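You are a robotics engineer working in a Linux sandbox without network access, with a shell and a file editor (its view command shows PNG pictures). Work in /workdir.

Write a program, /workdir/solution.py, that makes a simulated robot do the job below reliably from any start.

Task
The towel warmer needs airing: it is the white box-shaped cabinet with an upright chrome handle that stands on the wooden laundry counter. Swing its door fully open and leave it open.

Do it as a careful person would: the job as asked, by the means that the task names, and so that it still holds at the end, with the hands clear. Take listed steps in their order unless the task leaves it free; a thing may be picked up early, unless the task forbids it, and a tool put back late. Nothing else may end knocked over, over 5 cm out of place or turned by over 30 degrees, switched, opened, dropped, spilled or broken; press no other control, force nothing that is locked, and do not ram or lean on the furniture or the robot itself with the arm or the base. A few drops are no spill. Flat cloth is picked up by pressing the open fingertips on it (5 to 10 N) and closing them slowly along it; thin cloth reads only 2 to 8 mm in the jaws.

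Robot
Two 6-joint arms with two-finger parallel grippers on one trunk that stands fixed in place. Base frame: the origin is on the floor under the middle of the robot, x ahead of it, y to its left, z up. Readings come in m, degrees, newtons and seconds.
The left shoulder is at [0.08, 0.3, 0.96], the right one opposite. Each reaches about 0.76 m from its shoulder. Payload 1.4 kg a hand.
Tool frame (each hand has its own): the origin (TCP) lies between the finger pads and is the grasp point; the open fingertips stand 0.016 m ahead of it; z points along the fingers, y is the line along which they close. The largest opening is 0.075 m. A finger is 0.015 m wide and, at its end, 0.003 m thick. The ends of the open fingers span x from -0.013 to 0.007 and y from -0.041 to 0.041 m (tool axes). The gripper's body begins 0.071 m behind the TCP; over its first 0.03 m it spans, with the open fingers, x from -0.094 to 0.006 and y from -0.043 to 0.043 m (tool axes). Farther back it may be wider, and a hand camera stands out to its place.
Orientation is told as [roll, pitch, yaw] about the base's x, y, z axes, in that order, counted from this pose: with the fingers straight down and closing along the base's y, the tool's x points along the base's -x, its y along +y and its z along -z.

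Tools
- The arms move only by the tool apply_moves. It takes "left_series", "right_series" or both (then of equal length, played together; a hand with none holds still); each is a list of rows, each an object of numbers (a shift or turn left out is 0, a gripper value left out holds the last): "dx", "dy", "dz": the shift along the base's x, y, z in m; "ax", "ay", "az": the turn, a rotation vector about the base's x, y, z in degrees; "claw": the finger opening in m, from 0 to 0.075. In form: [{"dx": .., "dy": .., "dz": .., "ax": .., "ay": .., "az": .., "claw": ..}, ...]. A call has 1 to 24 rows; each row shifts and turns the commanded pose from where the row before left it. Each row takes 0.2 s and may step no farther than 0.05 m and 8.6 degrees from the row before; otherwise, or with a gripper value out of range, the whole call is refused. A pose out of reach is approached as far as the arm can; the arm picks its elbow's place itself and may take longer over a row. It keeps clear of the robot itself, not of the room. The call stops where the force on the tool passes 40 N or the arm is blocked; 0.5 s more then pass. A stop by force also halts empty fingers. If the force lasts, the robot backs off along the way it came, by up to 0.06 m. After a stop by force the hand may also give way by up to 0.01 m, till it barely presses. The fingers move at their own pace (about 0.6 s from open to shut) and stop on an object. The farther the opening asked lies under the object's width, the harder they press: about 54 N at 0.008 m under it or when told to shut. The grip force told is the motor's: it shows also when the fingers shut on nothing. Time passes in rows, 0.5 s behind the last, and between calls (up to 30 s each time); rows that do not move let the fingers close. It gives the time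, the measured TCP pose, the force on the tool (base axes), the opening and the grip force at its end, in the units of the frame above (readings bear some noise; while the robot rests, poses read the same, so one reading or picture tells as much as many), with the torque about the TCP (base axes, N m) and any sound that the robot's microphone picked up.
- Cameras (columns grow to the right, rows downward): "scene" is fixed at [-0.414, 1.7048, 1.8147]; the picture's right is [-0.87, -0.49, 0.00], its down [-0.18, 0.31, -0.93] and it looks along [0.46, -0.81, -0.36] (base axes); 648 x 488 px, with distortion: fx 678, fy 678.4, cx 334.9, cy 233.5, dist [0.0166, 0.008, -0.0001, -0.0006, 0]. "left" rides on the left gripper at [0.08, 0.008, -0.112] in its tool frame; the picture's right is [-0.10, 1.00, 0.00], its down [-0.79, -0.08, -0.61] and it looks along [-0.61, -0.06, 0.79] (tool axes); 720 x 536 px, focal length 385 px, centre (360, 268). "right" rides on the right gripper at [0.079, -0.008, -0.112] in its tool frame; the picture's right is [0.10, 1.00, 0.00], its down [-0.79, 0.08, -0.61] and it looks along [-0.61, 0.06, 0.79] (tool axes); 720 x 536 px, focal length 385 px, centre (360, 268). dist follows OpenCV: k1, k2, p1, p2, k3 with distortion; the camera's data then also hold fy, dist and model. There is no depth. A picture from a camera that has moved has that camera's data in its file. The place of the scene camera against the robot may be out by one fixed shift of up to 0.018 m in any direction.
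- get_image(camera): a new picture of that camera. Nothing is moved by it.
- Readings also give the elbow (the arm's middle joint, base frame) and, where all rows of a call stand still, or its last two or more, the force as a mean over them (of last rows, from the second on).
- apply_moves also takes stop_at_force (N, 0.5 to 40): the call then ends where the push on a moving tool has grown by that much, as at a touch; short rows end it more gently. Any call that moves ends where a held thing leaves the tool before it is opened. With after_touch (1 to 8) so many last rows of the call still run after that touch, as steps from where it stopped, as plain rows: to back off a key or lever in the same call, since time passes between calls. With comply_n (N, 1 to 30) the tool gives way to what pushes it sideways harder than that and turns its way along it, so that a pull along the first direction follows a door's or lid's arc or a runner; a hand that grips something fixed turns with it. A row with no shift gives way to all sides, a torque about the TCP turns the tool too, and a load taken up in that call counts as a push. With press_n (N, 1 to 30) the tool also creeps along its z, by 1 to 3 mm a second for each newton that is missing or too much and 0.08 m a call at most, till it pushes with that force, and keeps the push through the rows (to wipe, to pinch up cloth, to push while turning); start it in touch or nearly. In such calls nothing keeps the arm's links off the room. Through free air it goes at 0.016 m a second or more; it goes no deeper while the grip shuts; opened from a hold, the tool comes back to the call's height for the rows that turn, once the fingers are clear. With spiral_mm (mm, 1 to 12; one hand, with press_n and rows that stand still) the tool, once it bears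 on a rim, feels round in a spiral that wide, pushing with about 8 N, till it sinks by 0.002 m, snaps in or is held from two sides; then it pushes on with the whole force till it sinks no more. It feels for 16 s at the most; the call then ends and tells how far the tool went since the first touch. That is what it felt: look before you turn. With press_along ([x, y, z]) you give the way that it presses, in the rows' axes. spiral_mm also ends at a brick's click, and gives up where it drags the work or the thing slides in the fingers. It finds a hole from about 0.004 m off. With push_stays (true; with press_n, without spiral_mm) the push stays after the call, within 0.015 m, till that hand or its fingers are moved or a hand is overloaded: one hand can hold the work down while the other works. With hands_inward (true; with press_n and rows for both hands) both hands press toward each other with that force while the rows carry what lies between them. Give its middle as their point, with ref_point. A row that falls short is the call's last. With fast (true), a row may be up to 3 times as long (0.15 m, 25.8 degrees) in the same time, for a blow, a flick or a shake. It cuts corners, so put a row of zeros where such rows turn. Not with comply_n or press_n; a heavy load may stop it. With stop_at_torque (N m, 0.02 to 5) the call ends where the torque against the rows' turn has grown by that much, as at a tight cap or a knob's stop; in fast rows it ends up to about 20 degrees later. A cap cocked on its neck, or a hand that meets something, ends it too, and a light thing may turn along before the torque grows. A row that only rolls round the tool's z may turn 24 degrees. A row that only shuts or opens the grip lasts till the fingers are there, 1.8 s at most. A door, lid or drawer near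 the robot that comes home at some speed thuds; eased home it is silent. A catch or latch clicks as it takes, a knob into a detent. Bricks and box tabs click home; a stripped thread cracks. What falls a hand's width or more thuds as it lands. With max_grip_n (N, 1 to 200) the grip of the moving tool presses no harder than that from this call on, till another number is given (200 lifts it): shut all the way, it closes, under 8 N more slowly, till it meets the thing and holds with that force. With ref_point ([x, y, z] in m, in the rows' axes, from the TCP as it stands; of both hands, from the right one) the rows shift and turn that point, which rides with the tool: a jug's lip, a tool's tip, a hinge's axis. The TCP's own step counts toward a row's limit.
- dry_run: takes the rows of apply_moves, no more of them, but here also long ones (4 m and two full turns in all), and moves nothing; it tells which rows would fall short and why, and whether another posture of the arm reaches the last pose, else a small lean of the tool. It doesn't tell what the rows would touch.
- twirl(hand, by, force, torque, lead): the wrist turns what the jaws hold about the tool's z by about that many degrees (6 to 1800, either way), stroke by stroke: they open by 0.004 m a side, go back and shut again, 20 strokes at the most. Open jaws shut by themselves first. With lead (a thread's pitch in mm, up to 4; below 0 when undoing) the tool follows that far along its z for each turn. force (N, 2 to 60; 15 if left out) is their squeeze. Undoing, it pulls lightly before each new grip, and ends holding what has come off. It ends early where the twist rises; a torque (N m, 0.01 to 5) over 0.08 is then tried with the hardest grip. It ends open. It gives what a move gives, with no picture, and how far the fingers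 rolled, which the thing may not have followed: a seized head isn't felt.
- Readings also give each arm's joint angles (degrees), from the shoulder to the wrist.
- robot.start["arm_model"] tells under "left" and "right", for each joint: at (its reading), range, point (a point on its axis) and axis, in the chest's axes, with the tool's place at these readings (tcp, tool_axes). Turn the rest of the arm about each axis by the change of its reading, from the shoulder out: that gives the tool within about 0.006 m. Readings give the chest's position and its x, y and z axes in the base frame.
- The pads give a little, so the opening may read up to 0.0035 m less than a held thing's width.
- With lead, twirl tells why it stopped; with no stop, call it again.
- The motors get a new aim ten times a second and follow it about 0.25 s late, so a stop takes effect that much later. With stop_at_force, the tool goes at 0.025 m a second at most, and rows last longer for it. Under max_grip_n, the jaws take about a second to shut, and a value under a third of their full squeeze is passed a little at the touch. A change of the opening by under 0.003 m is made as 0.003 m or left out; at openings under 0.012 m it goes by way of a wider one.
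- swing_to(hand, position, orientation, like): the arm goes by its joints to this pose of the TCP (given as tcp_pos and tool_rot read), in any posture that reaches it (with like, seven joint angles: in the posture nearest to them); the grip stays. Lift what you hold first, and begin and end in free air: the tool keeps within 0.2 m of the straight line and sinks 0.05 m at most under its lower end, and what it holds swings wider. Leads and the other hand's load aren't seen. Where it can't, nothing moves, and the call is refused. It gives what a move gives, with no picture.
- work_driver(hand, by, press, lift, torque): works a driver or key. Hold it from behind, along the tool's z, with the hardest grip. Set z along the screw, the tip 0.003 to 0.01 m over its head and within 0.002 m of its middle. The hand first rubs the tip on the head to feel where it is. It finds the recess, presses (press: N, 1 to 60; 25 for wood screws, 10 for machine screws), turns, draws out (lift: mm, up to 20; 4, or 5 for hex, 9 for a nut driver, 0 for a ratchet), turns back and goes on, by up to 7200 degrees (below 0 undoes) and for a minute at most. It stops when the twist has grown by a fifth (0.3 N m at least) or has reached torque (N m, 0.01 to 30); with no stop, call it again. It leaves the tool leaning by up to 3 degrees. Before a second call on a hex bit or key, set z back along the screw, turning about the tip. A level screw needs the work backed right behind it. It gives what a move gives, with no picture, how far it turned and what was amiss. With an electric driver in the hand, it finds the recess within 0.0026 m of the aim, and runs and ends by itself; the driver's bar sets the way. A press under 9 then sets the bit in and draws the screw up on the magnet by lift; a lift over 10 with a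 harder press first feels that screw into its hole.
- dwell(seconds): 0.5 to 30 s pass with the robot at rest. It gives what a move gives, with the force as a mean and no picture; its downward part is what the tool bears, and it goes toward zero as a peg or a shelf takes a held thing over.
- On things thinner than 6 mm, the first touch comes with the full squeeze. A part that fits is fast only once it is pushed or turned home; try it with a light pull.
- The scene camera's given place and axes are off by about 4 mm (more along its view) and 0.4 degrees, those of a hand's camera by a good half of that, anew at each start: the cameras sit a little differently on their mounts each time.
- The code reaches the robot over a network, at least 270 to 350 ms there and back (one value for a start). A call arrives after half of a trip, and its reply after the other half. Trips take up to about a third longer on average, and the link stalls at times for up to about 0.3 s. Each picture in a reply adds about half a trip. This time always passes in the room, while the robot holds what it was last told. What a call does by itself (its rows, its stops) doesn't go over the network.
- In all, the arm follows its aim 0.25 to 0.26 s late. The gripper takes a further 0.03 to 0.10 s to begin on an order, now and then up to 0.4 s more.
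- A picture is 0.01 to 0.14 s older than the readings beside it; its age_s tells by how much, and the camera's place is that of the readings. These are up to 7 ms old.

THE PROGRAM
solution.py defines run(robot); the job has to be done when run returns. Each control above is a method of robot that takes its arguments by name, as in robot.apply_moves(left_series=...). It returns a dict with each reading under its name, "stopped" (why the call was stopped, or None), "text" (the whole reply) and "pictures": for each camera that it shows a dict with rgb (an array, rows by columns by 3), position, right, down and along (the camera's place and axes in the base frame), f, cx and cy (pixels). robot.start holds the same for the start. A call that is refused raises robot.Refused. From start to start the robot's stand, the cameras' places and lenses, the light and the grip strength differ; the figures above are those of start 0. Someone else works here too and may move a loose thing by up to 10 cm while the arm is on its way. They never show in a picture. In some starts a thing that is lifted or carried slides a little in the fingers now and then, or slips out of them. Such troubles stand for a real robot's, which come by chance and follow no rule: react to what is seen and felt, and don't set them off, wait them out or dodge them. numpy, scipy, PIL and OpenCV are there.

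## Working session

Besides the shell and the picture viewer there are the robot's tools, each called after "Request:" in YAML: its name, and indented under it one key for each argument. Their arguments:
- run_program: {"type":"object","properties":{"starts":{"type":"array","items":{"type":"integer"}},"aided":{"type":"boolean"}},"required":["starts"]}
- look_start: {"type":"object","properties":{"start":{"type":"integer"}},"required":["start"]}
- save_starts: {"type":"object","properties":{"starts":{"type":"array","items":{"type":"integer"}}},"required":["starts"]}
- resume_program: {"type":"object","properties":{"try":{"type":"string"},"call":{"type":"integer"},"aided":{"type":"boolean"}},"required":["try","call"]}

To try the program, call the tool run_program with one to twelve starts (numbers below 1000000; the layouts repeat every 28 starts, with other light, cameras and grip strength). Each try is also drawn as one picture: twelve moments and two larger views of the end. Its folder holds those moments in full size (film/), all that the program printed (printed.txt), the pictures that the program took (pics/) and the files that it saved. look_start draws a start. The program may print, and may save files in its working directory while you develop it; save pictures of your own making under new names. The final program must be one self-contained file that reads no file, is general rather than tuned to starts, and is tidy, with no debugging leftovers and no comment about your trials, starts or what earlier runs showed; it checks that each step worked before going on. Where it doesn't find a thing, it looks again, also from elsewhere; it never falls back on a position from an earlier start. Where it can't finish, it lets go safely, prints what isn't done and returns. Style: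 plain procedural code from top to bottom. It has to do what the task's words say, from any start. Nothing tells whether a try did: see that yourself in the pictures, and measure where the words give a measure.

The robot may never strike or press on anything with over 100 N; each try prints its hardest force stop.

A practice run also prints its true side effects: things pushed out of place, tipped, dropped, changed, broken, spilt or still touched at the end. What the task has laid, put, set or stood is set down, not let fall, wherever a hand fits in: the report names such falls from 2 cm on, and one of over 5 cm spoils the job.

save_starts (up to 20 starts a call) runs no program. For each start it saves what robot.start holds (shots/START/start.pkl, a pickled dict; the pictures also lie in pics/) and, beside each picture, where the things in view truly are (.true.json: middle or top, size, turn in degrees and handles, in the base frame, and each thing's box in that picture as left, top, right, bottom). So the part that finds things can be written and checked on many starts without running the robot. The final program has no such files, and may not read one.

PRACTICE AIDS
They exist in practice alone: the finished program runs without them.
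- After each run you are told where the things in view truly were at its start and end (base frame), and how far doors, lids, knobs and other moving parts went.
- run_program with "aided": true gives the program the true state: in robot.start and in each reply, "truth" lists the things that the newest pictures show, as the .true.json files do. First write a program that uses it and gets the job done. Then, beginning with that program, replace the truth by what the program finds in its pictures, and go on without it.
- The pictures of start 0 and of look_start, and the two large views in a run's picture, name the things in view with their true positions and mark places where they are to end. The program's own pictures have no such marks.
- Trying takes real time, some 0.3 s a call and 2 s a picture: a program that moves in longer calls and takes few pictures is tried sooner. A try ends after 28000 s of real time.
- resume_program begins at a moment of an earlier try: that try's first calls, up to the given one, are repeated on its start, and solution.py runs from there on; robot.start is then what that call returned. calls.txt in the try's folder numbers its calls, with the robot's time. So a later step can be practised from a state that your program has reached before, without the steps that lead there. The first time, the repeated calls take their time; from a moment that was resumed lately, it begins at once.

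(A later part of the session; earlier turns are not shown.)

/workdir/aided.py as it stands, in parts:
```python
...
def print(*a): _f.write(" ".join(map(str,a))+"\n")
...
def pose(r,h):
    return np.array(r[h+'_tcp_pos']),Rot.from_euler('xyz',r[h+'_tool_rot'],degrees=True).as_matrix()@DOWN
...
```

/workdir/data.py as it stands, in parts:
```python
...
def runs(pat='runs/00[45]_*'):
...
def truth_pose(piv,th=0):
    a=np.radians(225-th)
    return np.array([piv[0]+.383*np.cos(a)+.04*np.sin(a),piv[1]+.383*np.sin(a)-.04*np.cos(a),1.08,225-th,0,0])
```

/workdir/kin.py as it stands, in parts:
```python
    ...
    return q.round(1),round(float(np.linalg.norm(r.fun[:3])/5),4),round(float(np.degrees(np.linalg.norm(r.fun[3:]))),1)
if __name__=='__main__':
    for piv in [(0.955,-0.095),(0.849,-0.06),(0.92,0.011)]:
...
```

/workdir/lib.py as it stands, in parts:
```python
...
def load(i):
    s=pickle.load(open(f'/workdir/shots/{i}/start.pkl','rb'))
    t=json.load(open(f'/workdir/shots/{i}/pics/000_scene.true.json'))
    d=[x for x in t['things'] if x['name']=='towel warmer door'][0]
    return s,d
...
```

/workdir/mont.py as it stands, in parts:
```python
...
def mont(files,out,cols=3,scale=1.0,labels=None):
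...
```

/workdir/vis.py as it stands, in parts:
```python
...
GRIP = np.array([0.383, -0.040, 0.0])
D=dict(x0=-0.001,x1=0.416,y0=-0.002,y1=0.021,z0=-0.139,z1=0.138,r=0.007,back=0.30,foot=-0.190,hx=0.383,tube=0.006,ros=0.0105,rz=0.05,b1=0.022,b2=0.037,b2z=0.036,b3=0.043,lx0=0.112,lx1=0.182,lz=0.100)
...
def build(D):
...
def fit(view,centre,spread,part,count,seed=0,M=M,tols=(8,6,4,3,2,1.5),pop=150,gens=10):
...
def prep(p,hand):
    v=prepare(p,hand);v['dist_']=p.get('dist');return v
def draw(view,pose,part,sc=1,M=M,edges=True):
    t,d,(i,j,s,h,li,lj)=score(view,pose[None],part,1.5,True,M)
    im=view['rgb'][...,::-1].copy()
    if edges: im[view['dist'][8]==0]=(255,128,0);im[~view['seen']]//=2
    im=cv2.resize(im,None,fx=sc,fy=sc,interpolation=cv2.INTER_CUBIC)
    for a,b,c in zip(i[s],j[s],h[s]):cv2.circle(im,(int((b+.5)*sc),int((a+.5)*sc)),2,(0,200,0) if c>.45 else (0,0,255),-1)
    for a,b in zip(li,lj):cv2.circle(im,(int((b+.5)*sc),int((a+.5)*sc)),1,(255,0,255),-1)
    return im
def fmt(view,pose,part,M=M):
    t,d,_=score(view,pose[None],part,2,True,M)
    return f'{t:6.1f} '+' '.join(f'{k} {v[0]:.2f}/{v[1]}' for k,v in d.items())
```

View /workdir/view/a.png

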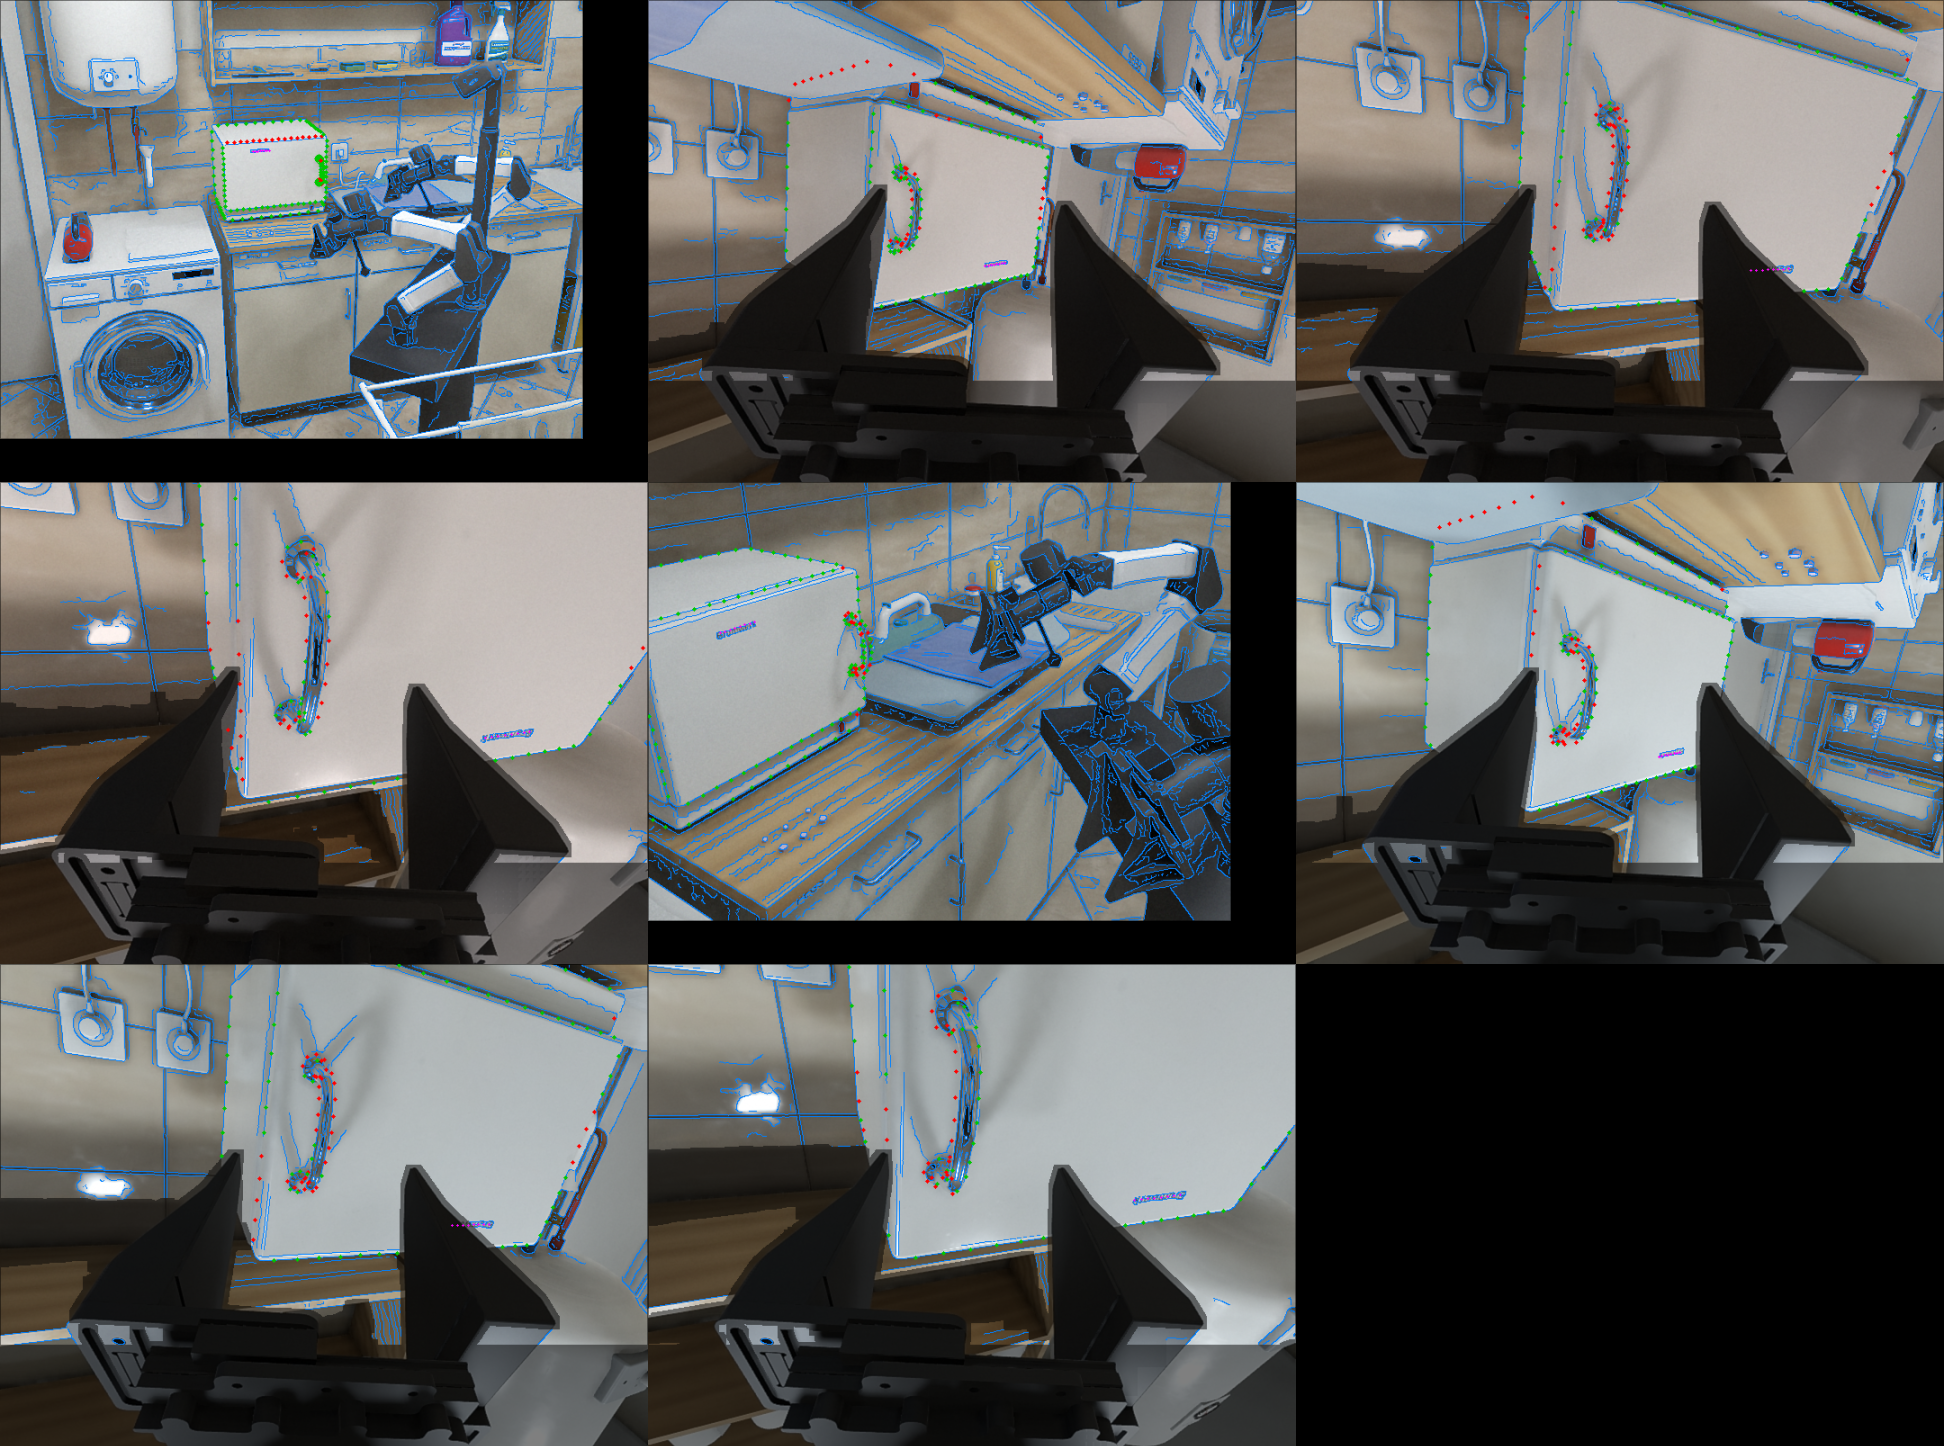

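```bash
cd /workdir; cat > cal.py <<'E'
from vis import *;from data import *;import pickle
from scipy.optimize import least_squares
from scipy.sparse import lil_matrix
np.set_printoptions(precision=1,suppress=True,linewidth=200)
L=[l for l in runs() if l['cam']=='scene' or (l['cam']=='right' and l['tag'] in('ready','look','pre','out'))]
keys=['x0','y0','y1','z0','z1','r','back','foot','tube','ros','rz','b1','b2','b2z','b3','x1']
# per picture: error = rigid motion of the camera; scene pictures of one run share it
grp={};
for l in L:
    l['hand']=l['cam']!='scene';l['v']=prep(l['p'],l['hand']);l['T']=truth_pose(l['piv'],l['now'] or 0);l['part']='shut' if not l['now'] else 'door'
    k=(l['run'],l['tag'] if l['hand'] else 's')
    if k not in grp:
        p=fit(l['v'],l['T'],[.035]*3+([8,8,8] if l['hand'] else [2,.7,.7]),l['part'],6000)
        Rf=Rotation.from_euler('zxy',p[3:],degrees=True);Rt=Rotation.from_euler('zxy',l['T'][3:],degrees=True);dR=Rt*Rf.inv()
        grp[k]=(len(grp),np.r_[dR.apply(l['p']['position']-p[:3])+l['T'][:3]-l['p']['position'],dR.as_rotvec()])
    l['g']=grp[k][0]
x=np.r_[[D[k] for k in keys],np.concatenate([g[1] for g in grp.values()])];nk=len(keys)
def proj(l,Mm,e):
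    v=l['v'];R=Rotation.from_euler('zxy',l['T'][3:],degrees=True).as_matrix()
    eye=(v['position']+e[:3]-l['T'][:3])@R+GRIP
    A=R.T@Rotation.from_rotvec(e[3:]).as_matrix()@np.array([v['right'],v['down'],v['along']]).T
    E=Mm[l['part']];p,t,a,b,r=E[:,:3],E[:,3:6],E[:,6:9],E[:,9:12],E[:,12:13];w=p-eye
    m=np.cross(t,w);m/=np.linalg.norm(m,axis=1,keepdims=True)*np.where((m*(a+b)).sum(1,keepdims=True)<0,-1,1)
    show=np.where((a==b).all(1),eye[1]<0,(w*a).sum(1)*(w*b).sum(1)<0)
    c=(w+r*m)@A;xx,yy=c[:,0]/c[:,2],c[:,1]/c[:,2]
    if v['dist_'] is not None:
        k1,k2,p1,p2,k3=v['dist_'];q=np.minimum(xx*xx+yy*yy,1);g=1+q*(k1+q*k2);xx,yy=xx*g+2*p1*xx*yy+p2*(q+2*xx*xx),yy*g+p1*(q+2*yy*yy)+2*p2*xx*yy
    n=(m@A)[:,:2];n/=np.linalg.norm(n,axis=1,keepdims=True)
    return np.c_[v['f']*xx+v['cx'],v.get('fy',v['f'])*yy+v['cy']],n,show&(c[:,2]>0)
def model(x): return build(dict(D,**dict(zip(keys,x[:nk]))))
for it,win in enumerate([7,6,5,4,4,3,3,3]):
    Mm=model(x);C=[]
    for l in L:
        q,n,s=proj(l,Mm,x[nk+6*l['g']:][:6]);v=l['v'];h,w=v['seen'].shape
        s&=(q[:,0]>9)&(q[:,0]<w-9)&(q[:,1]>9)&(q[:,1]<h-9);idx=[];tg=[]
        for k in np.where(s)[0]:
            j,i=np.rint(q[k]).astype(int)
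            if not v['seen'][i,j]:continue
            b=int(np.rint(np.arctan2(n[k,1],n[k,0])*8/np.pi))%8
            ii,jj=np.where(v['dist'][b,i-8:i+9,j-8:j+9]==0)
            if not len(ii):continue
            d=np.c_[jj+j-8,ii+i-8]-q[k];dn=d@n[k];ok=(np.abs(d@[-n[k,1],n[k,0]])<1.5)&(np.abs(dn)<win)
            if ok.any(): idx.append(k);tg.append(q[k]+d[ok][np.argmin(np.abs(dn[ok]))])
        C.append((idx,np.array(tg),n[idx]))
    def res(x):
        Mm=model(x);r=[]
        for l,(idx,tg,n) in zip(L,C):
            r.append(((proj(l,Mm,x[nk+6*l['g']:][:6])[0][idx]-tg)*n).sum(1))
        e=x[nk:].reshape(-1,6);r.append((e/[.012,.012,.012,.06,.06,.06]).ravel())
        r.append([(x[0]+x[nk-1]-0.417)/0.0002])
        return np.concatenate(r)
    r0=res(x);Sp=lil_matrix((len(r0),len(x)),dtype=int);Sp[:,:nk]=1;o=0
    for l,(idx,_,_) in zip(L,C):Sp[o:o+len(idx),nk+6*l['g']:nk+6*l['g']+6]=1;o+=len(idx)
    for k in range(len(x)-nk):Sp[o+k,nk+k]=1
    r=least_squares(res,x,jac_sparsity=Sp,loss='soft_l1',x_scale='jac',diff_step=None,max_nfev=15);x=r.x
    print(o,np.median(np.abs(r.fun)).round(2),{k:round(float(v),4) for k,v in zip(keys,x)})
for k,g in grp.items():
    e=x[nk+6*g[0]:][:6]
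    if k[0].startswith('004'):print(k,e[:3]*1000,np.degrees(e[3:]))
pickle.dump(dict(D,**dict(zip(keys,x[:nk]))),open('dims.pkl','wb'))
E
time python3 cal.py
```

```text
7824 0.67 {'x0': -0.0013, 'y0': -0.0028, 'y1': 0.0212, 'z0': -0.1383, 'z1': 0.1376, 'r': 0.0049, 'back': 0.3036, 'foot': -0.1905, 'tube': 0.0051, 'ros': 0.0099, 'rz': 0.0499, 'b1': 0.0222, 'b2': 0.038, 'b2z': 0.0353, 'b3': 0.0427, 'x1': 0.4159}
7805 0.52 {'x0': -0.0002, 'y0': -0.0021, 'y1': 0.0228, 'z0': -0.1379, 'z1': 0.1371, 'r': 0.0038, 'back': 0.3073, 'foot': -0.1908, 'tube': 0.0047, 'ros': 0.0098, 'rz': 0.0498, 'b1': 0.0219, 'b2': 0.0376, 'b2z': 0.0355, 'b3': 0.0417, 'x1': 0.4155}
7730 0.45 {'x0': 0.0003, 'y0': -0.0019, 'y1': 0.024, 'z0': -0.1379, 'z1': 0.1369, 'r': 0.004, 'back': 0.3094, 'foot': -0.1914, 'tube': 0.0046, 'ros': 0.0097, 'rz': 0.0498, 'b1': 0.0221, 'b2': 0.0374, 'b2z': 0.0354, 'b3': 0.0413, 'x1': 0.4155}
7574 0.42 {'x0': 0.0005, 'y0': -0.0015, 'y1': 0.0248, 'z0': -0.1379, 'z1': 0.1369, 'r': 0.0041, 'back': 0.3108, 'foot': -0.1917, 'tube': 0.0045, 'ros': 0.0097, 'rz': 0.0498, 'b1': 0.0223, 'b2': 0.0372, 'b2z': 0.0352, 'b3': 0.041, 'x1': 0.4155}
7585 0.41 {'x0': 0.001, 'y0': -0.0009, 'y1': 0.0256, 'z0': -0.1378, 'z1': 0.1367, 'r': 0.0039, 'back': 0.3122, 'foot': -0.1917, 'tube': 0.0045, 'ros': 0.0097, 'rz': 0.0498, 'b1': 0.0222, 'b2': 0.0367, 'b2z': 0.035, 'b3': 0.0405, 'x1': 0.4154}
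7334 0.36 {'x0': 0.0011, 'y0': -0.0004, 'y1': 0.0262, 'z0': -0.1378, 'z1': 0.1365, 'r': 0.0039, 'back': 0.3127, 'foot': -0.1918, 'tube': 0.0045, 'ros': 0.0097, 'rz': 0.0498, 'b1': 0.0223, 'b2': 0.0363, 'b2z': 0.035, 'b3': 0.0402, 'x1': 0.4153}
7312 0.35 {'x0': 0.0011, 'y0': -0.0004, 'y1': 0.0262, 'z0': -0.1378, 'z1': 0.1365, 'r': 0.0039, 'back': 0.3127, 'foot': -0.1918, 'tube': 0.0044, 'ros': 0.0097, 'rz': 0.0498, 'b1': 0.0223, 'b2': 0.0363, 'b2z': 0.035, 'b3': 0.0402, 'x1': 0.4153}
7304 0.35 {'x0': 0.0011, 'y0': -0.0004, 'y1': 0.0262, 'z0': -0.1378, 'z1': 0.1365, 'r': 0.0039, 'back': 0.3127, 'foot': -0.1918, 'tube': 0.0044, 'ros': 0.0097, 'rz': 0.0498, 'b1': 0.0223, 'b2': 0.0363, 'b2z': 0.035, 'b3': 0.0402, 'x1': 0.4153}
('004_start0', 's') [ 1.9  4.5 -1.9] [ 0.3  0.1 -0. ]
('004_start0', 'ready') [-0.8 -0.9 -1.4] [-1.2  3.1 -0.4]
('004_start0', 'look') [ 0.3 -2.4 -4.2] [-1.4  3.2 -0.1]
('004_start0', 'pre') [-0.9  2.5 -4. ] [-0.   4.1  0.1]
('004_start0', 'out') [-16.5   8.6 -16. ] [-1.4  2.6 -1.6]
('004_start10', 's') [-0.1  5.1 15.3] [ 0.9 -0.4 -0.2]
('004_start10', 'ready') [-6.3 -0.5  1. ] [ 0.9 -0.   0.6]
('004_start10', 'look') [-0.9 -3.4  0.1] [ 0.3 -0.3  1. ]
('004_start10', 'pre') [-0.2 -2.4 -0.7] [-0.3 -0.6  1.5]
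('004_start10', 'out') [-12.8   5.3 -10.3] [ 0.2 -1.   0.3]
('004_start23', 's') [ -0.2  -9.1 -17.9] [-0.   0.  -0.1]
('004_start23', 'ready') [-9.1 -2.5  0.9] [-2.2  1.8 -0.1]
('004_start23', 'look') [-7.6 -1.2 -2.2] [-2.7  1.9 -0.1]
('004_start23', 'pre') [-5.9  1.2 -6.4] [-2.3  2.1 -0.5]
('004_start23', 'out') [-5.3 -0.9 -5.2] [-3.1  1.4 -0.9]
('004_start8', 's') [ 17.8 -13.3 -15.2] [ 0.3  0.3 -0.6]
('004_start8', 'ready') [-10.1   3.2  13. ] [ 5.2 -3.2 -1.8]
('004_start8', 'look') [-7.8  2.6  9.6] [ 5.5 -4.9 -0.9]
('004_start8', 'pre') [-11.5   1.7   8.6] [ 4.8 -5.4  0.6]
('004_start8', 'out') [-8.8  4.8  6.9] [ 6.2 -5.  -0. ]
real	0m58.340s
user	0m57.337s
sys	0m1.328s
```

```bash
cd /workdir; sed -i "s/^D=dict.*/D=dict(x0=0.001,x1=0.416,y0=0.000,y1=0.028,z0=-0.138,z1=0.137,r=0.005,back=0.318,foot=-0.192,hx=0.383,tube=0.0046,ros=0.0097,rz=0.05,b1=0.022,b2=0.036,b2z=0.035,b3=0.040,lx0=0.112,lx1=0.182,lz=0.100)/" vis.py; sed -i "s/in('ready','look','pre','out')/in('ready','look','pre')/; s/\[7,6,5,4,4,3,3,3\]/[5,4,4,3,3,3,3,3]/" cal.py; python3 cal.py | tail -19
cat > t1.py <<'E'
from vis import *;from data import *;from mont import mont;import time
np.set_printoptions(precision=1,suppress=True,linewidth=200)
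L=runs();ims=[]
for l in L:
    if l['run'] not in('004_start0','004_start8'):continue
    if l['tag'] not in('pre',):continue
    hand=l['cam']!='scene';v=prep(l['p'],hand);T=truth_pose(l['piv']);t=time.time()
    p=fit(v,T,[.03,.03,.03]+([8,8,8] if hand else [3,.7,.7]),'shut',4000)
    print(l['run'],l['tag'],l['cam'],(p-T)*[1000,1000,1000,1,1,1],fmt(v,p,'shut'),round(time.time()-t,1))
    ims.append(draw(v,p,'shut',2,edges=False)[:800,400:1300])
mont(ims,'view/a.png',2,0.8)
E
python3 t1.py
```

```text
6520 0.36 {'x0': 0.0008, 'y0': -0.0001, 'y1': 0.0257, 'z0': -0.138, 'z1': 0.1363, 'r': 0.0026, 'back': 0.3138, 'foot': -0.1916, 'tube': 0.0043, 'ros': 0.0095, 'rz': 0.05, 'b1': 0.0225, 'b2': 0.0368, 'b2z': 0.0352, 'b3': 0.0405, 'x1': 0.4152}
6520 0.36 {'x0': 0.0008, 'y0': -0.0001, 'y1': 0.0257, 'z0': -0.138, 'z1': 0.1363, 'r': 0.0026, 'back': 0.3138, 'foot': -0.1916, 'tube': 0.0043, 'ros': 0.0095, 'rz': 0.05, 'b1': 0.0225, 'b2': 0.0368, 'b2z': 0.0352, 'b3': 0.0405, 'x1': 0.4152}
6520 0.36 {'x0': 0.0008, 'y0': -0.0001, 'y1': 0.0257, 'z0': -0.138, 'z1': 0.1363, 'r': 0.0026, 'back': 0.3138, 'foot': -0.1916, 'tube': 0.0043, 'ros': 0.0095, 'rz': 0.05, 'b1': 0.0225, 'b2': 0.0368, 'b2z': 0.0352, 'b3': 0.0405, 'x1': 0.4152}
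('004_start0', 's') [-0.1  5.8  0.4] [0.4 0.1 0. ]
('004_start0', 'ready') [-2.4  0.  -0.7] [-1.2  3.2 -0.4]
('004_start0', 'look') [-0.3 -2.  -4.5] [-1.5  3.2 -0.1]
('004_start0', 'pre') [ 1.3  1.1 -9.1] [-1.3  3.1 -0.1]
('004_start10', 's') [30.6 18.3  5.5] [ 0.2  0.8 -1.4]
('004_start10', 'ready') [-8.  -0.2  0.1] [ 0.9 -0.1  0.5]
('004_start10', 'look') [-1.3 -3.   0.1] [ 0.3 -0.2  1. ]
('004_start10', 'pre') [-0.1 -2.7 -1.5] [-0.5 -0.7  1.5]
('004_start23', 's') [ -0.6  -8.3 -16.7] [ 0.  -0.  -0.1]
('004_start23', 'ready') [-10.4  -1.7   1. ] [-2.2  1.9 -0.1]
('004_start23', 'look') [-8.4 -0.6 -1. ] [-2.5  2.  -0.1]
('004_start23', 'pre') [-6.4  1.6 -6.5] [-2.3  2.1 -0.5]
('004_start8', 's') [ 44.5  -8.8 -24.7] [-0.2  1.3 -1.7]
('004_start8', 'ready') [-11.5   3.5  15.6] [ 5.3 -3.  -1.8]
('004_start8', 'look') [-8.2  3.   8.7] [ 5.3 -5.  -0.9]
('004_start8', 'pre') [-11.5   1.9   8.7] [ 4.8 -5.4  0.5]
004_start0 pre right [-6.2 -2.7 16.2  0.3  1.6 -2.9]   50.8 edge 0.87/36 handle 0.67/44 logo 0.86/8 plain 1.00/34 0.4
004_start8 pre right [ 17.1   1.6 -20.2  -0.7  -5.4   5.1]   44.1 edge 0.79/36 handle 0.68/37 logo 0.92/8 plain 1.00/23 0.4
```

View /workdir/view/a.png

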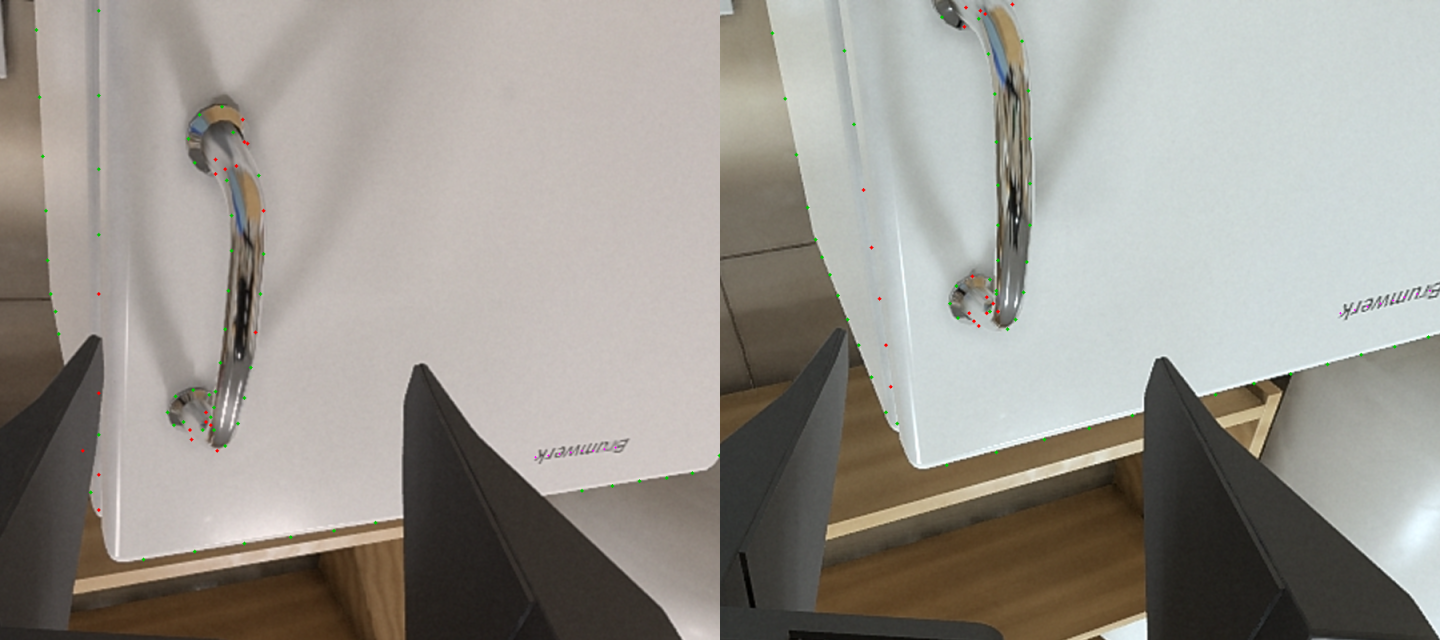

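Request:
save_starts:
  starts: [100,101,102,103,104,105,106,107,108,109,110,111,112,113,114,115,116,117,118,119]

```text
shots/100: start.pkl, pics/000_scene.true.json, pics/000_right.true.json, pics/000_left.true.json
shots/101: start.pkl, pics/000_scene.true.json, pics/000_right.true.json, pics/000_left.true.json
shots/102: start.pkl, pics/000_scene.true.json, pics/000_right.true.json, pics/000_left.true.json
shots/103: start.pkl, pics/000_scene.true.json, pics/000_right.true.json, pics/000_left.true.json
shots/104: start.pkl, pics/000_scene.true.json, pics/000_right.true.json, pics/000_left.true.json
shots/105: start.pkl, pics/000_scene.true.json, pics/000_right.true.json, pics/000_left.true.json
shots/106: start.pkl, pics/000_scene.true.json, pics/000_right.true.json, pics/000_left.true.json
shots/107: start.pkl, pics/000_scene.true.json, pics/000_right.true.json, pics/000_left.true.json
shots/108: start.pkl, pics/000_scene.true.json, pics/000_right.true.json, pics/000_left.true.json
shots/109: start.pkl, pics/000_scene.true.json, pics/000_right.true.json, pics/000_left.true.json
shots/110: start.pkl, pics/000_scene.true.json, pics/000_right.true.json, pics/000_left.true.json
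shots/111: start.pkl, pics/000_scene.true.json, pics/000_right.true.json, pics/000_left.true.json
shots/112: start.pkl, pics/000_scene.true.json, pics/000_right.true.json, pics/000_left.true.json
shots/113: start.pkl, pics/000_scene.true.json, pics/000_right.true.json, pics/000_left.true.json
shots/114: start.pkl, pics/000_scene.true.json, pics/000_right.true.json, pics/000_left.true.json
shots/115: start.pkl, pics/000_scene.true.json, pics/000_right.true.json, pics/000_left.true.json
shots/116: start.pkl, pics/000_scene.true.json, pics/000_right.true.json, pics/000_left.true.json
shots/117: start.pkl, pics/000_scene.true.json, pics/000_right.true.json, pics/000_left.true.json
shots/118: start.pkl, pics/000_scene.true.json, pics/000_right.true.json, pics/000_left.true.json
shots/119: start.pkl, pics/000_scene.true.json, pics/000_right.true.json, pics/000_left.true.json
```

Request:
save_starts:
  starts: [120,121,122,123,124,125,126,127,128,129,130,131,132,133,134,135,136,137,138,139]

```text
shots/120: start.pkl, pics/000_scene.true.json, pics/000_right.true.json, pics/000_left.true.json
shots/121: start.pkl, pics/000_scene.true.json, pics/000_right.true.json, pics/000_left.true.json
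shots/122: start.pkl, pics/000_scene.true.json, pics/000_right.true.json, pics/000_left.true.json
shots/123: start.pkl, pics/000_scene.true.json, pics/000_right.true.json, pics/000_left.true.json
shots/124: start.pkl, pics/000_scene.true.json, pics/000_right.true.json, pics/000_left.true.json
shots/125: start.pkl, pics/000_scene.true.json, pics/000_right.true.json, pics/000_left.true.json
shots/126: start.pkl, pics/000_scene.true.json, pics/000_right.true.json, pics/000_left.true.json
shots/127: start.pkl, pics/000_scene.true.json, pics/000_right.true.json, pics/000_left.true.json
shots/128: start.pkl, pics/000_scene.true.json, pics/000_right.true.json, pics/000_left.true.json
shots/129: start.pkl, pics/000_scene.true.json, pics/000_right.true.json, pics/000_left.true.json
shots/130: start.pkl, pics/000_scene.true.json, pics/000_right.true.json, pics/000_left.true.json
shots/131: start.pkl, pics/000_scene.true.json, pics/000_right.true.json, pics/000_left.true.json
shots/132: start.pkl, pics/000_scene.true.json, pics/000_right.true.json, pics/000_left.true.json
shots/133: start.pkl, pics/000_scene.true.json, pics/000_right.true.json, pics/000_left.true.json
shots/134: start.pkl, pics/000_scene.true.json, pics/000_right.true.json, pics/000_left.true.json
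shots/135: start.pkl, pics/000_scene.true.json, pics/000_right.true.json, pics/000_left.true.json
shots/136: start.pkl, pics/000_scene.true.json, pics/000_right.true.json, pics/000_left.true.json
shots/137: start.pkl, pics/000_scene.true.json, pics/000_right.true.json, pics/000_left.true.json
shots/138: start.pkl, pics/000_scene.true.json, pics/000_right.true.json, pics/000_left.true.json
shots/139: start.pkl, pics/000_scene.true.json, pics/000_right.true.json, pics/000_left.true.json
```

Request:
save_starts:
  starts: [140,141,142,143,144,145,146,147,148,149,150,151,152,153,154,155,156,157,158,159]

```text
shots/140: start.pkl, pics/000_scene.true.json, pics/000_right.true.json, pics/000_left.true.json
shots/141: start.pkl, pics/000_scene.true.json, pics/000_right.true.json, pics/000_left.true.json
shots/142: start.pkl, pics/000_scene.true.json, pics/000_right.true.json, pics/000_left.true.json
shots/143: start.pkl, pics/000_scene.true.json, pics/000_right.true.json, pics/000_left.true.json
shots/144: start.pkl, pics/000_scene.true.json, pics/000_right.true.json, pics/000_left.true.json
shots/145: start.pkl, pics/000_scene.true.json, pics/000_right.true.json, pics/000_left.true.json
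shots/146: start.pkl, pics/000_scene.true.json, pics/000_right.true.json, pics/000_left.true.json
shots/147: start.pkl, pics/000_scene.true.json, pics/000_right.true.json, pics/000_left.true.json
shots/148: start.pkl, pics/000_scene.true.json, pics/000_right.true.json, pics/000_left.true.json
shots/149: start.pkl, pics/000_scene.true.json, pics/000_right.true.json, pics/000_left.true.json
shots/150: start.pkl, pics/000_scene.true.json, pics/000_right.true.json, pics/000_left.true.json
shots/151: start.pkl, pics/000_scene.true.json, pics/000_right.true.json, pics/000_left.true.json
shots/152: start.pkl, pics/000_scene.true.json, pics/000_right.true.json, pics/000_left.true.json
shots/153: start.pkl, pics/000_scene.true.json, pics/000_right.true.json, pics/000_left.true.json
shots/154: start.pkl, pics/000_scene.true.json, pics/000_right.true.json, pics/000_left.true.json
shots/155: start.pkl, pics/000_scene.true.json, pics/000_right.true.json, pics/000_left.true.json
shots/156: start.pkl, pics/000_scene.true.json, pics/000_right.true.json, pics/000_left.true.json
shots/157: start.pkl, pics/000_scene.true.json, pics/000_right.true.json, pics/000_left.true.json
shots/158: start.pkl, pics/000_scene.true.json, pics/000_right.true.json, pics/000_left.true.json
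shots/159: start.pkl, pics/000_scene.true.json, pics/000_right.true.json, pics/000_left.true.json
```

```bash
cd /workdir; cat > vis2.py <<'E'
import cv2
import numpy as np
from scipy.spatial.transform import Rotation

# The warmer, in the axes of its door: x from the hinge to the free edge, y inward, z up from the handle's middle.
DOOR_BOX = np.array([[0.001, 0.0, -0.138], [0.416, 0.026, 0.137]])
BODY_BOX = np.array([[0.001, 0.026, -0.192], [0.416, 0.314, 0.137]])
ROUNDING = 0.004
GRIP = np.array([0.383, -0.040, 0.0])
BOW = [(0.0, 0.05), (-0.022, 0.05), (-0.036, 0.035), (-0.040, 0.012)]
BAR_RADIUS, ROSETTE_RADIUS = 0.0045, 0.0097
LOGO = np.array([[x, 0, 0.1] for x in np.linspace(0.116, 0.178, 8)])
PLAIN = np.array([[x, 0, z] for x in np.linspace(0.04, 0.33, 8) for z in np.linspace(-0.105, 0.065, 5)]
                 + [[x, 0, 0.105] for x in (0.05, 0.25, 0.31, 0.37)])


def rod(start, end, count, face_a, face_b, radius):
    """Samples of a rounded edge: point, direction, the normals of its two faces, radius."""
    along = (end - start) / np.linalg.norm(end - start)
    return [np.r_[start + (end - start) * (k + 0.5) / count, along, face_a, face_b, radius] for k in range(count)]


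def box_edges(box, counts):
    inner = box + [[ROUNDING], [-ROUNDING]]
    samples = []
    for axis, count in enumerate(counts):
        a, b = (axis + 1) % 3, (axis + 2) % 3
        for i, j in np.ndindex(2, 2):
            ends = inner.copy()
            ends[:, a], ends[:, b] = inner[i, a], inner[j, b]
            samples += rod(*ends, count, (2 * i - 1) * np.eye(3)[a], (2 * j - 1) * np.eye(3)[b], ROUNDING)
    return samples


def handle_edges():
    bow = np.array([[GRIP[0], y, z] for y, z in BOW + [(y, -z) for y, z in BOW[::-1]]])
    samples = []
    for side in ([1, 0, 0], [-1, 0, 0]):
        for start, end in zip(bow, bow[1:]):
            samples += rod(start, end, 2, side, side, BAR_RADIUS)
    for foot in bow[[0, -1]]:
        for angle in np.radians(range(0, 360, 45)):
            out = np.array([np.cos(angle), 0, np.sin(angle)])
            samples.append(np.r_[foot + ROSETTE_RADIUS * out, np.cross(out, [0, 1, 0]), out, out, 0])
    return samples


DOOR = np.array(box_edges(DOOR_BOX, (16, 0, 12)) + handle_edges())
CABINET = np.r_[DOOR, [e for e in box_edges(BODY_BOX, (10, 8, 8)) if e[1] > 0.04 or e[2] < DOOR_BOX[0, 2]]]
POL=True

def edge_view(picture, on_hand):
    """Adds to a picture the distance to its edges, by their direction, and which pixels show the room."""
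    rgb = picture['rgb']
    bright = np.percentile(rgb, 90)
    light = 400 * np.log(cv2.GaussianBlur(rgb.astype(np.float32), (0, 0), 1.1) + 0.25 * bright)
    gx, gy = cv2.Sobel(light, cv2.CV_32F, 1, 0), cv2.Sobel(light, cv2.CV_32F, 0, 1)
    channel = np.argmax(gx ** 2 + gy ** 2, axis=2)[..., None]
    gx, gy = (np.take_along_axis(g, channel, 2)[..., 0] for g in (gx, gy))
    seen = np.ones(gx.shape, bool)
    if on_hand:
        dark = cv2.morphologyEx(np.uint8(rgb.max(axis=2) < 0.4 * bright), cv2.MORPH_OPEN, np.ones((5, 5)))
        dark[int(0.8 * len(dark)):] = 1
        parts = cv2.connectedComponents(dark)[1]
        seen = cv2.dilate(np.uint8(parts == parts[-1, 0]), np.ones((11, 11))) == 0
    seen[[0, -1]] = seen[:, [0, -1]] = False
    edges = seen & (cv2.Canny(np.int16(gx), np.int16(gy), 35, 70, L2gradient=True) > 0)
    darker = np.arctan2(-gy, -gx)
    sets = [edges & (np.cos(darker - k * np.pi / 8) > np.cos(np.radians(20))) for k in range(16)] + [edges]
    gaps = np.array([cv2.distanceTransform(np.uint8(~s), cv2.DIST_L2, 5) for s in sets])
    return dict(picture, seen=seen, gaps=gaps)


def pixels(view, points):
    """Row and column of points given in the camera's axes, held within the picture."""
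    depth = np.maximum(points[..., 2], 1e-3)
    x, y = np.clip(points[..., 0] / depth, -3, 3), np.clip(points[..., 1] / depth, -3, 3)
    if view.get('dist') is not None:
        k1, k2, p1, p2, k3 = map(float, view['dist'][:5])
        r2 = np.minimum(x * x + y * y, 1)
        scale = 1 + r2 * (k1 + r2 * (k2 + r2 * k3))
        x, y = (x * scale + 2 * p1 * x * y + p2 * (r2 + 2 * x * x),
                y * scale + 2 * p2 * x * y + p1 * (r2 + 2 * y * y))
    rows, columns = view['seen'].shape
    return (np.clip(view.get('fy', view['f']) * y + view['cy'] + 0.5, 0, rows - 1).astype(int),
            np.clip(view['f'] * x + view['cx'] + 0.5, 0, columns - 1).astype(int))


def evidence(view, poses, model, slack, dbg=False):
    """For door poses (handle's x, y, z, heading, two tilts): per kind of feature, its match and its count in view."""
    turns = Rotation.from_euler('zxy', poses[:, 3:], degrees=True).as_matrix()
    eye = np.float32((view['position'] - poses[:, None, :3]) @ turns + GRIP)
    to_camera = np.float32(turns.transpose(0, 2, 1) @ np.array([view['right'], view['down'], view['along']]).T)
    point, along, face_a, face_b, radius = np.split(np.float32(model), [3, 6, 9, 12], axis=1)
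    chrome = (face_a == face_b).all(axis=1)
    from_front = eye[..., 1] < 0

    ray = point - eye
    outward = np.cross(along, ray)
    outward /= np.copysign(np.linalg.norm(outward, axis=2), (outward * (face_a + face_b)).sum(axis=2))[..., None]
    row, column = pixels(view, (ray + radius * outward) @ to_camera)
    normal = outward @ to_camera
    way = np.rint(np.arctan2(normal[..., 1], normal[..., 0]) * 8 / np.pi).astype(int)
    gap = view['gaps'][way % 16, row, column]
    gap = np.minimum(gap, view['gaps'][(way + 8) % 16, row, column] + np.where(chrome, 0, slack*POL))
    match, seen = 1 / (1 + (gap / slack) ** 2), view['seen'][row, column]
    outline = (ray * face_a).sum(axis=2) * (ray * face_b).sum(axis=2) < 0

    logo, plain = (pixels(view, (np.float32(marks) - eye) @ to_camera) for marks in (LOGO, PLAIN))
    kinds = [(match, seen & outline),
             (match, seen & chrome & from_front),
             (1 / (1 + (view['gaps'][16][logo] / max(slack, 2)) ** 2), view['seen'][logo] & from_front),
             (np.minimum(view['gaps'][16][plain] / 5, 1), view['seen'][plain])]
    if dbg: return row[0],column[0],(kinds[0][1]|kinds[1][1])[0],match[0],logo
    counts = np.transpose([shown.sum(axis=1) for _, shown in kinds])
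    return np.transpose([(value * shown).sum(axis=1) for value, shown in kinds]) / np.maximum(counts, 1), counts


def scores(view, poses, model, slack):
    parts = [evidence(view, poses[k:k + 500], model, slack) for k in range(0, len(poses), 500)]
    return np.concatenate([((match - [0.35, 0.35, 0.35, 0.85]) * counts) @ [1, 1, 2, 2] for match, counts in parts])


def evolve(view, poses, model, low, high, rng, slacks, rounds):
    for slack in slacks:
        score = scores(view, poses, model, slack)
        for _ in range(rounds):
            n = len(poses)
            leaders = poses[np.argsort(-score)[rng.integers(0, n // 4, n)]]
            drift = leaders - poses + rng.permutation(poses) - rng.permutation(poses)
            trials = np.clip(poses + rng.uniform(0.2, 0.9, (n, 1)) * drift, low, high)
            trial_score = scores(view, trials, model, slack)
            better = trial_score > score
            poses[better], score[better] = trials[better], trial_score[better]
    return poses[np.argmax(score)], score.max()

def fit(view, centre, spread, model, count, seed=0, tries=3, pop=120, slacks=(10,6,4,2.5,1.5), rounds=12):
    rng = np.random.default_rng(seed)
    low, high = np.subtract(centre, spread), np.add(centre, spread)
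    res=[]
    for _ in range(tries):
        poses = rng.uniform(low, high, (count, 6))
        poses = poses[np.argsort(-scores(view, poses, model, slacks[0]))[:pop]]
        res.append(evolve(view,poses,model,low,high,rng,slacks,rounds))
    return max(res,key=lambda r:r[1])[0],res

def fmt(view,pose,model):
    m,c=evidence(view,pose[None],model,2)
    return f'{scores(view,pose[None],model,2)[0]:6.1f} '+' '.join(f'{a:.2f}/{b}' for a,b in zip(m[0],c[0]))
def draw(view,pose,model,sc=1,edges=False):
    i,j,s,h,(li,lj)=evidence(view,pose[None],model,1.5,True)
    im=view['rgb'][...,::-1].copy()
    if edges: im[view['gaps'][16]==0]=(255,128,0);im[~view['seen']]//=2
    im=cv2.resize(im,None,fx=sc,fy=sc,interpolation=cv2.INTER_CUBIC)
    for a,b,c in zip(i[s],j[s],h[s]):cv2.circle(im,(int((b+.5)*sc),int((a+.5)*sc)),2,(0,200,0) if c>.45 else (0,0,255),-1)
    for a,b in zip(li[0],lj[0]):cv2.circle(im,(int((b+.5)*sc),int((a+.5)*sc)),1,(255,0,255),-1)
    return im
E
cat > t2.py <<'E'
from vis2 import *;from data import *;from lib import load;import time,os,sys
from multiprocessing import Pool
np.set_printoptions(precision=1,suppress=True,linewidth=200)
cv2.setNumThreads(1)
def one(i):
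    s,d=load(i);v=edge_view(s['pictures']['scene'],False);T=truth_pose(d['pivot']);t=time.time()
    p,res=fit(v,[.62,-.2,1.08,230,0,0],[.3,.45,.1,45,0,0],CABINET,15000,tries=4)
    q,r2=fit(v,T,[.04,.04,.04,4,0,0],CABINET,2000,tries=3,slacks=(4,2.5,1.5))
    best=max(r[1] for r in r2)
    return i,(p-T)[:4]*[1000,1000,1000,1],fmt(v,p,CABINET),np.array([r[1]-best for r in res]),(q-T)[:4]*[1000,1000,1000,1],round(time.time()-t,1)
if __name__=='__main__':
    ids=sorted(map(int,os.listdir('shots')))
    R=Pool(2).map(one,ids)
    for r in R:
        if r[3].max()<-1.5 or np.abs(r[1]).max()>28 or abs(r[1][3])>1.2: print(*r)
    print('share of good tries',np.mean([r[3]>-2 for r in R]),np.std([r[4] for r in R],0),np.mean([r[4] for r in R],0),R[0][-1])
    print(sorted(r[2] for r in R)[:5])
E
export OMP_NUM_THREADS=1 OPENBLAS_NUM_THREADS=1; time python3 t2.py
```

```text
multiprocessing.pool.RemoteTraceback: 
"""
Traceback (most recent call last):
  File "/workdir/t2.py", line 6, in one
    s,d=load(i);v=edge_view(s['pictures']['scene'],False);T=truth_pose(d['pivot']);t=time.time()
                  ~~~~~~~~~^^^^^^^^^^^^^^^^^^^^^^^^^^^^^^
  File "/workdir/vis2.py", line 57, in edge_view
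    gx, gy = cv2.Sobel(light, cv2.CV_32F, 1, 0), cv2.Sobel(light, cv2.CV_32F, 0, 1)
             ~~~~~~~~~^^^^^^^^^^^^^^^^^^^^^^^^^
cv2.error: OpenCV(4.12.0) /io/opencv/modules/imgproc/src/filter.simd.hpp:3096: error: (-213:The function/feature is not implemented) Unsupported combination of buffer format (=22), and destination format (=21) in function 'getLinearColumnFilter'

"""

The above exception was the direct cause of the following exception:

Traceback (most recent call last):
  File "/workdir/t2.py", line 13, in <module>
    R=Pool(2).map(one,ids)
cv2.error: OpenCV(4.12.0) /io/opencv/modules/imgproc/src/filter.simd.hpp:3096: error: (-213:The function/feature is not implemented) Unsupported combination of buffer format (=22), and destination format (=21) in function 'getLinearColumnFilter'


real	0m0.518s
user	0m0.355s
sys	0m0.148s
```

```bash
cd /workdir; sed -i 's/bright = np.percentile(rgb, 90)/bright = float(np.percentile(rgb, 90))/' vis2.py; export OMP_NUM_THREADS=1 OPENBLAS_NUM_THREADS=1; time python3 t2.py
```

```text
12 [-12.3  -9.6   9.1   1.4]   62.6 0.71/86 0.65/44 0.70/8 1.00/44 [ 0.2 -0.1 -0.1  0.2] [-12.4  -9.4   9.1   1.4] 4.5
15 [  3.3 -12.6   0.6   0.6]   75.4 0.76/101 0.68/44 0.76/8 0.99/44 [-3.3 -3.5 -3.3 -3.4] [ 0.4 -8.7  5.   0.9] 4.4
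16 [-3.  -8.2  6.7  1.3]   70.1 0.77/90 0.62/44 0.79/8 1.00/44 [-0.  0.  0.  0.] [-3.  -8.3  6.6  1.3] 4.4
21 [ 1.2 -1.5 11.6  1.3]   76.1 0.76/101 0.65/44 0.86/8 1.00/44 [-0.6 -2.1 -0.3  0. ] [ 1.2 -1.6 11.6  1.3] 4.5
22 [ -7.7 -22.1  -2.4   0.8]   71.1 0.78/82 0.69/44 0.84/8 1.00/44 [-3.2 -3.2 -3.2 -3.3] [-4.2  5.2  7.5 -0.1] 4.4
23 [  2.  -15.5   5.6   0.6]   64.5 0.74/79 0.65/44 0.86/8 0.99/44 [-6.4 -6.1 -5.3 -4.8] [ 2.1  9.3 18.2  0.2] 4.1
29 [-2.  -8.8 10.5  1.6]   69.9 0.83/80 0.60/44 0.82/8 1.00/44 [-2.3 -2.2 -2.2 -2.2] [ 2.8  5.3 11.3  0.6] 4.1
31 [12.1 -2.2  4.8  1.2]   79.0 0.75/101 0.71/44 0.98/8 1.00/44 [-0.2 -0.2 -0.2 -0.2] [11.4 -1.5  5.1  1.3] 3.8
37 [ -1.9 -15.1   8.4   1.5]   73.2 0.81/92 0.61/44 0.86/8 0.97/44 [-0.5 -0.3 -0.5 -0.8] [ -1.9 -15.5   8.    1.3] 3.9
105 [ 5.5  4.  17.3  0.2]   88.2 0.85/101 0.71/44 0.90/8 1.00/44 [-1.7 -1.9 -1.7 -1.7] [ 3.6  8.6 19.3  0. ] 3.9
109 [ 5.6 -2.9 10.7  1.8]   67.7 0.79/85 0.56/44 0.84/8 1.00/44 [-6.5 -5.8 -6.1 -6. ] [ 8.8 17.6 12.2 -0.7] 4.0
110 [ -7.1 -34.3   6.4   1.1]   68.7 0.76/78 0.71/44 0.84/8 1.00/44 [-0.   0.   0.2  0.2] [ -7.  -32.2   7.2   1.2] 3.7
116 [10.2 -5.  13.8  1.2]   70.8 0.73/101 0.59/44 0.89/8 1.00/44 [-0.2 -0.  -0.2 -0.2] [10.2 -5.  13.8  1.2] 4.0
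117 [ -2.8 -25.3   0.8   0.8]   63.9 0.72/73 0.71/44 0.91/8 0.99/44 [-1.8 -1.7 -1.8 -1.6] [ 3.7  3.4 12.2  0.2] 4.0
119 [ 0.9 -8.9  7.2  1.6]   60.2 0.76/79 0.56/44 0.75/8 0.99/44 [-1.  -0.8 -0.9 -0.8] [ 6.2 11.8  7.9 -0.7] 4.1
120 [-2.3  6.9 23.   0.1]   68.4 0.76/72 0.71/44 0.95/8 1.00/44 [-1.8 -1.8 -1.9 -1.8] [-1.4  9.1 22.7  0. ] 4.3
123 [  8.9 -18.    5.3   1.4]   71.4 0.73/101 0.62/44 0.88/8 1.00/44 [ 0. -0.  0.  0.] [  9.  -18.2   5.3   1.4] 4.1
129 [-5.8 -3.3  6.8  0.8]   73.9 0.76/101 0.59/44 0.87/8 1.00/44 [-3.2 -3.2 -3.3 -3. ] [-4.2 -6.1  6.5  0.9] 3.9
136 [-10.1   3.8  13.1  -0.6]   67.0 0.73/80 0.68/44 0.89/8 1.00/44 [-7.3 -7.5 -6.7 -7.5] [-9.9  5.7 14.6 -0.4] 4.6
137 [ -0.7 -30.    0.2   0.6]   65.4 0.76/73 0.68/44 0.84/8 1.00/44 [-0.4 -0.6 -0.4 -1. ] [ -0.7 -30.5   0.    0.6] 4.1
139 [ 1.8 -8.4  8.3  1.6]   76.3 0.85/84 0.64/44 0.88/8 1.00/44 [0.9 0.2 0.3 0.4] [ 3.5 16.   9.5 -1.3] 4.1
149 [ 3.6 -9.1 19.8  2.5]   66.7 0.83/80 0.60/44 0.76/8 0.97/44 [0.6 0.3 0.5 0.6] [ 3.5 -9.1 19.8  2.5] 3.7
150 [ -3.  -16.7   0.4   0.9]   65.7 0.71/80 0.69/44 0.90/8 1.00/44 [-2.7 -2.5 -2.1 -2.4] [ -3.3 -21.7  -2.6   0.5] 3.8
154 [7.1 1.1 9.  0.2]   70.3 0.79/76 0.70/44 0.88/8 1.00/44 [-6.4 -3.1 -6.6 -6.6] [8.3 0.2 8.8 0.3] 4.3
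155 [ 3.9 -6.1 16.3  1.3]   67.8 0.73/93 0.61/44 0.85/8 1.00/44 [-1.  -1.1 -1.3 -1. ] [ 5.4 -6.5 17.4  2. ] 4.2
156 [ -9.1 -31.2   3.3   1. ]   65.4 0.74/74 0.71/44 0.82/8 1.00/44 [-2.  -2.5 -2.1 -2.5] [-1.1  2.4 15.6  0.5] 4.2
share of good tries 0.8725 [ 6.4 10.1  6.1  0.7] [ 1.1 -2.  11.7  0.4] 4.1
['  55.1 0.72/61 0.65/44 0.89/8 0.97/44', '  56.0 0.72/52 0.72/44 0.95/8 1.00/37', '  56.3 0.71/55 0.69/44 0.96/8 1.00/39', '  57.6 0.75/55 0.70/44 0.93/8 0.99/39', '  60.1 0.71/71 0.66/44 0.84/8 1.00/44']
real	3m39.280s
user	6m34.518s
sys	0m1.161s
```

```bash
cd /workdir; cat > t3.py <<'E'
from vis2 import *;from data import *;from lib import load;from mont import mont
np.set_printoptions(precision=1,suppress=True,linewidth=200)
ims=[]
for i,offs in [(139,[[1.8,-8.4,8.3,1.6],[3.5,16,9.5,-1.3]]),(156,[[-9.1,-31.2,3.3,1.],[-1.1,2.4,15.6,.5]])]:
    s,d=load(i);v=edge_view(s['pictures']['scene'],False);T=truth_pose(d['pivot'])
    for o in offs:
        p=T+np.r_[np.array(o)/[1000,1000,1000,1],0,0]
        ims.append(draw(v,p,CABINET,2,True)[100:960,:640])
mont(ims,'view/a.png',4,0.75)
E
python3 t3.py
```

```text
(no output)
```

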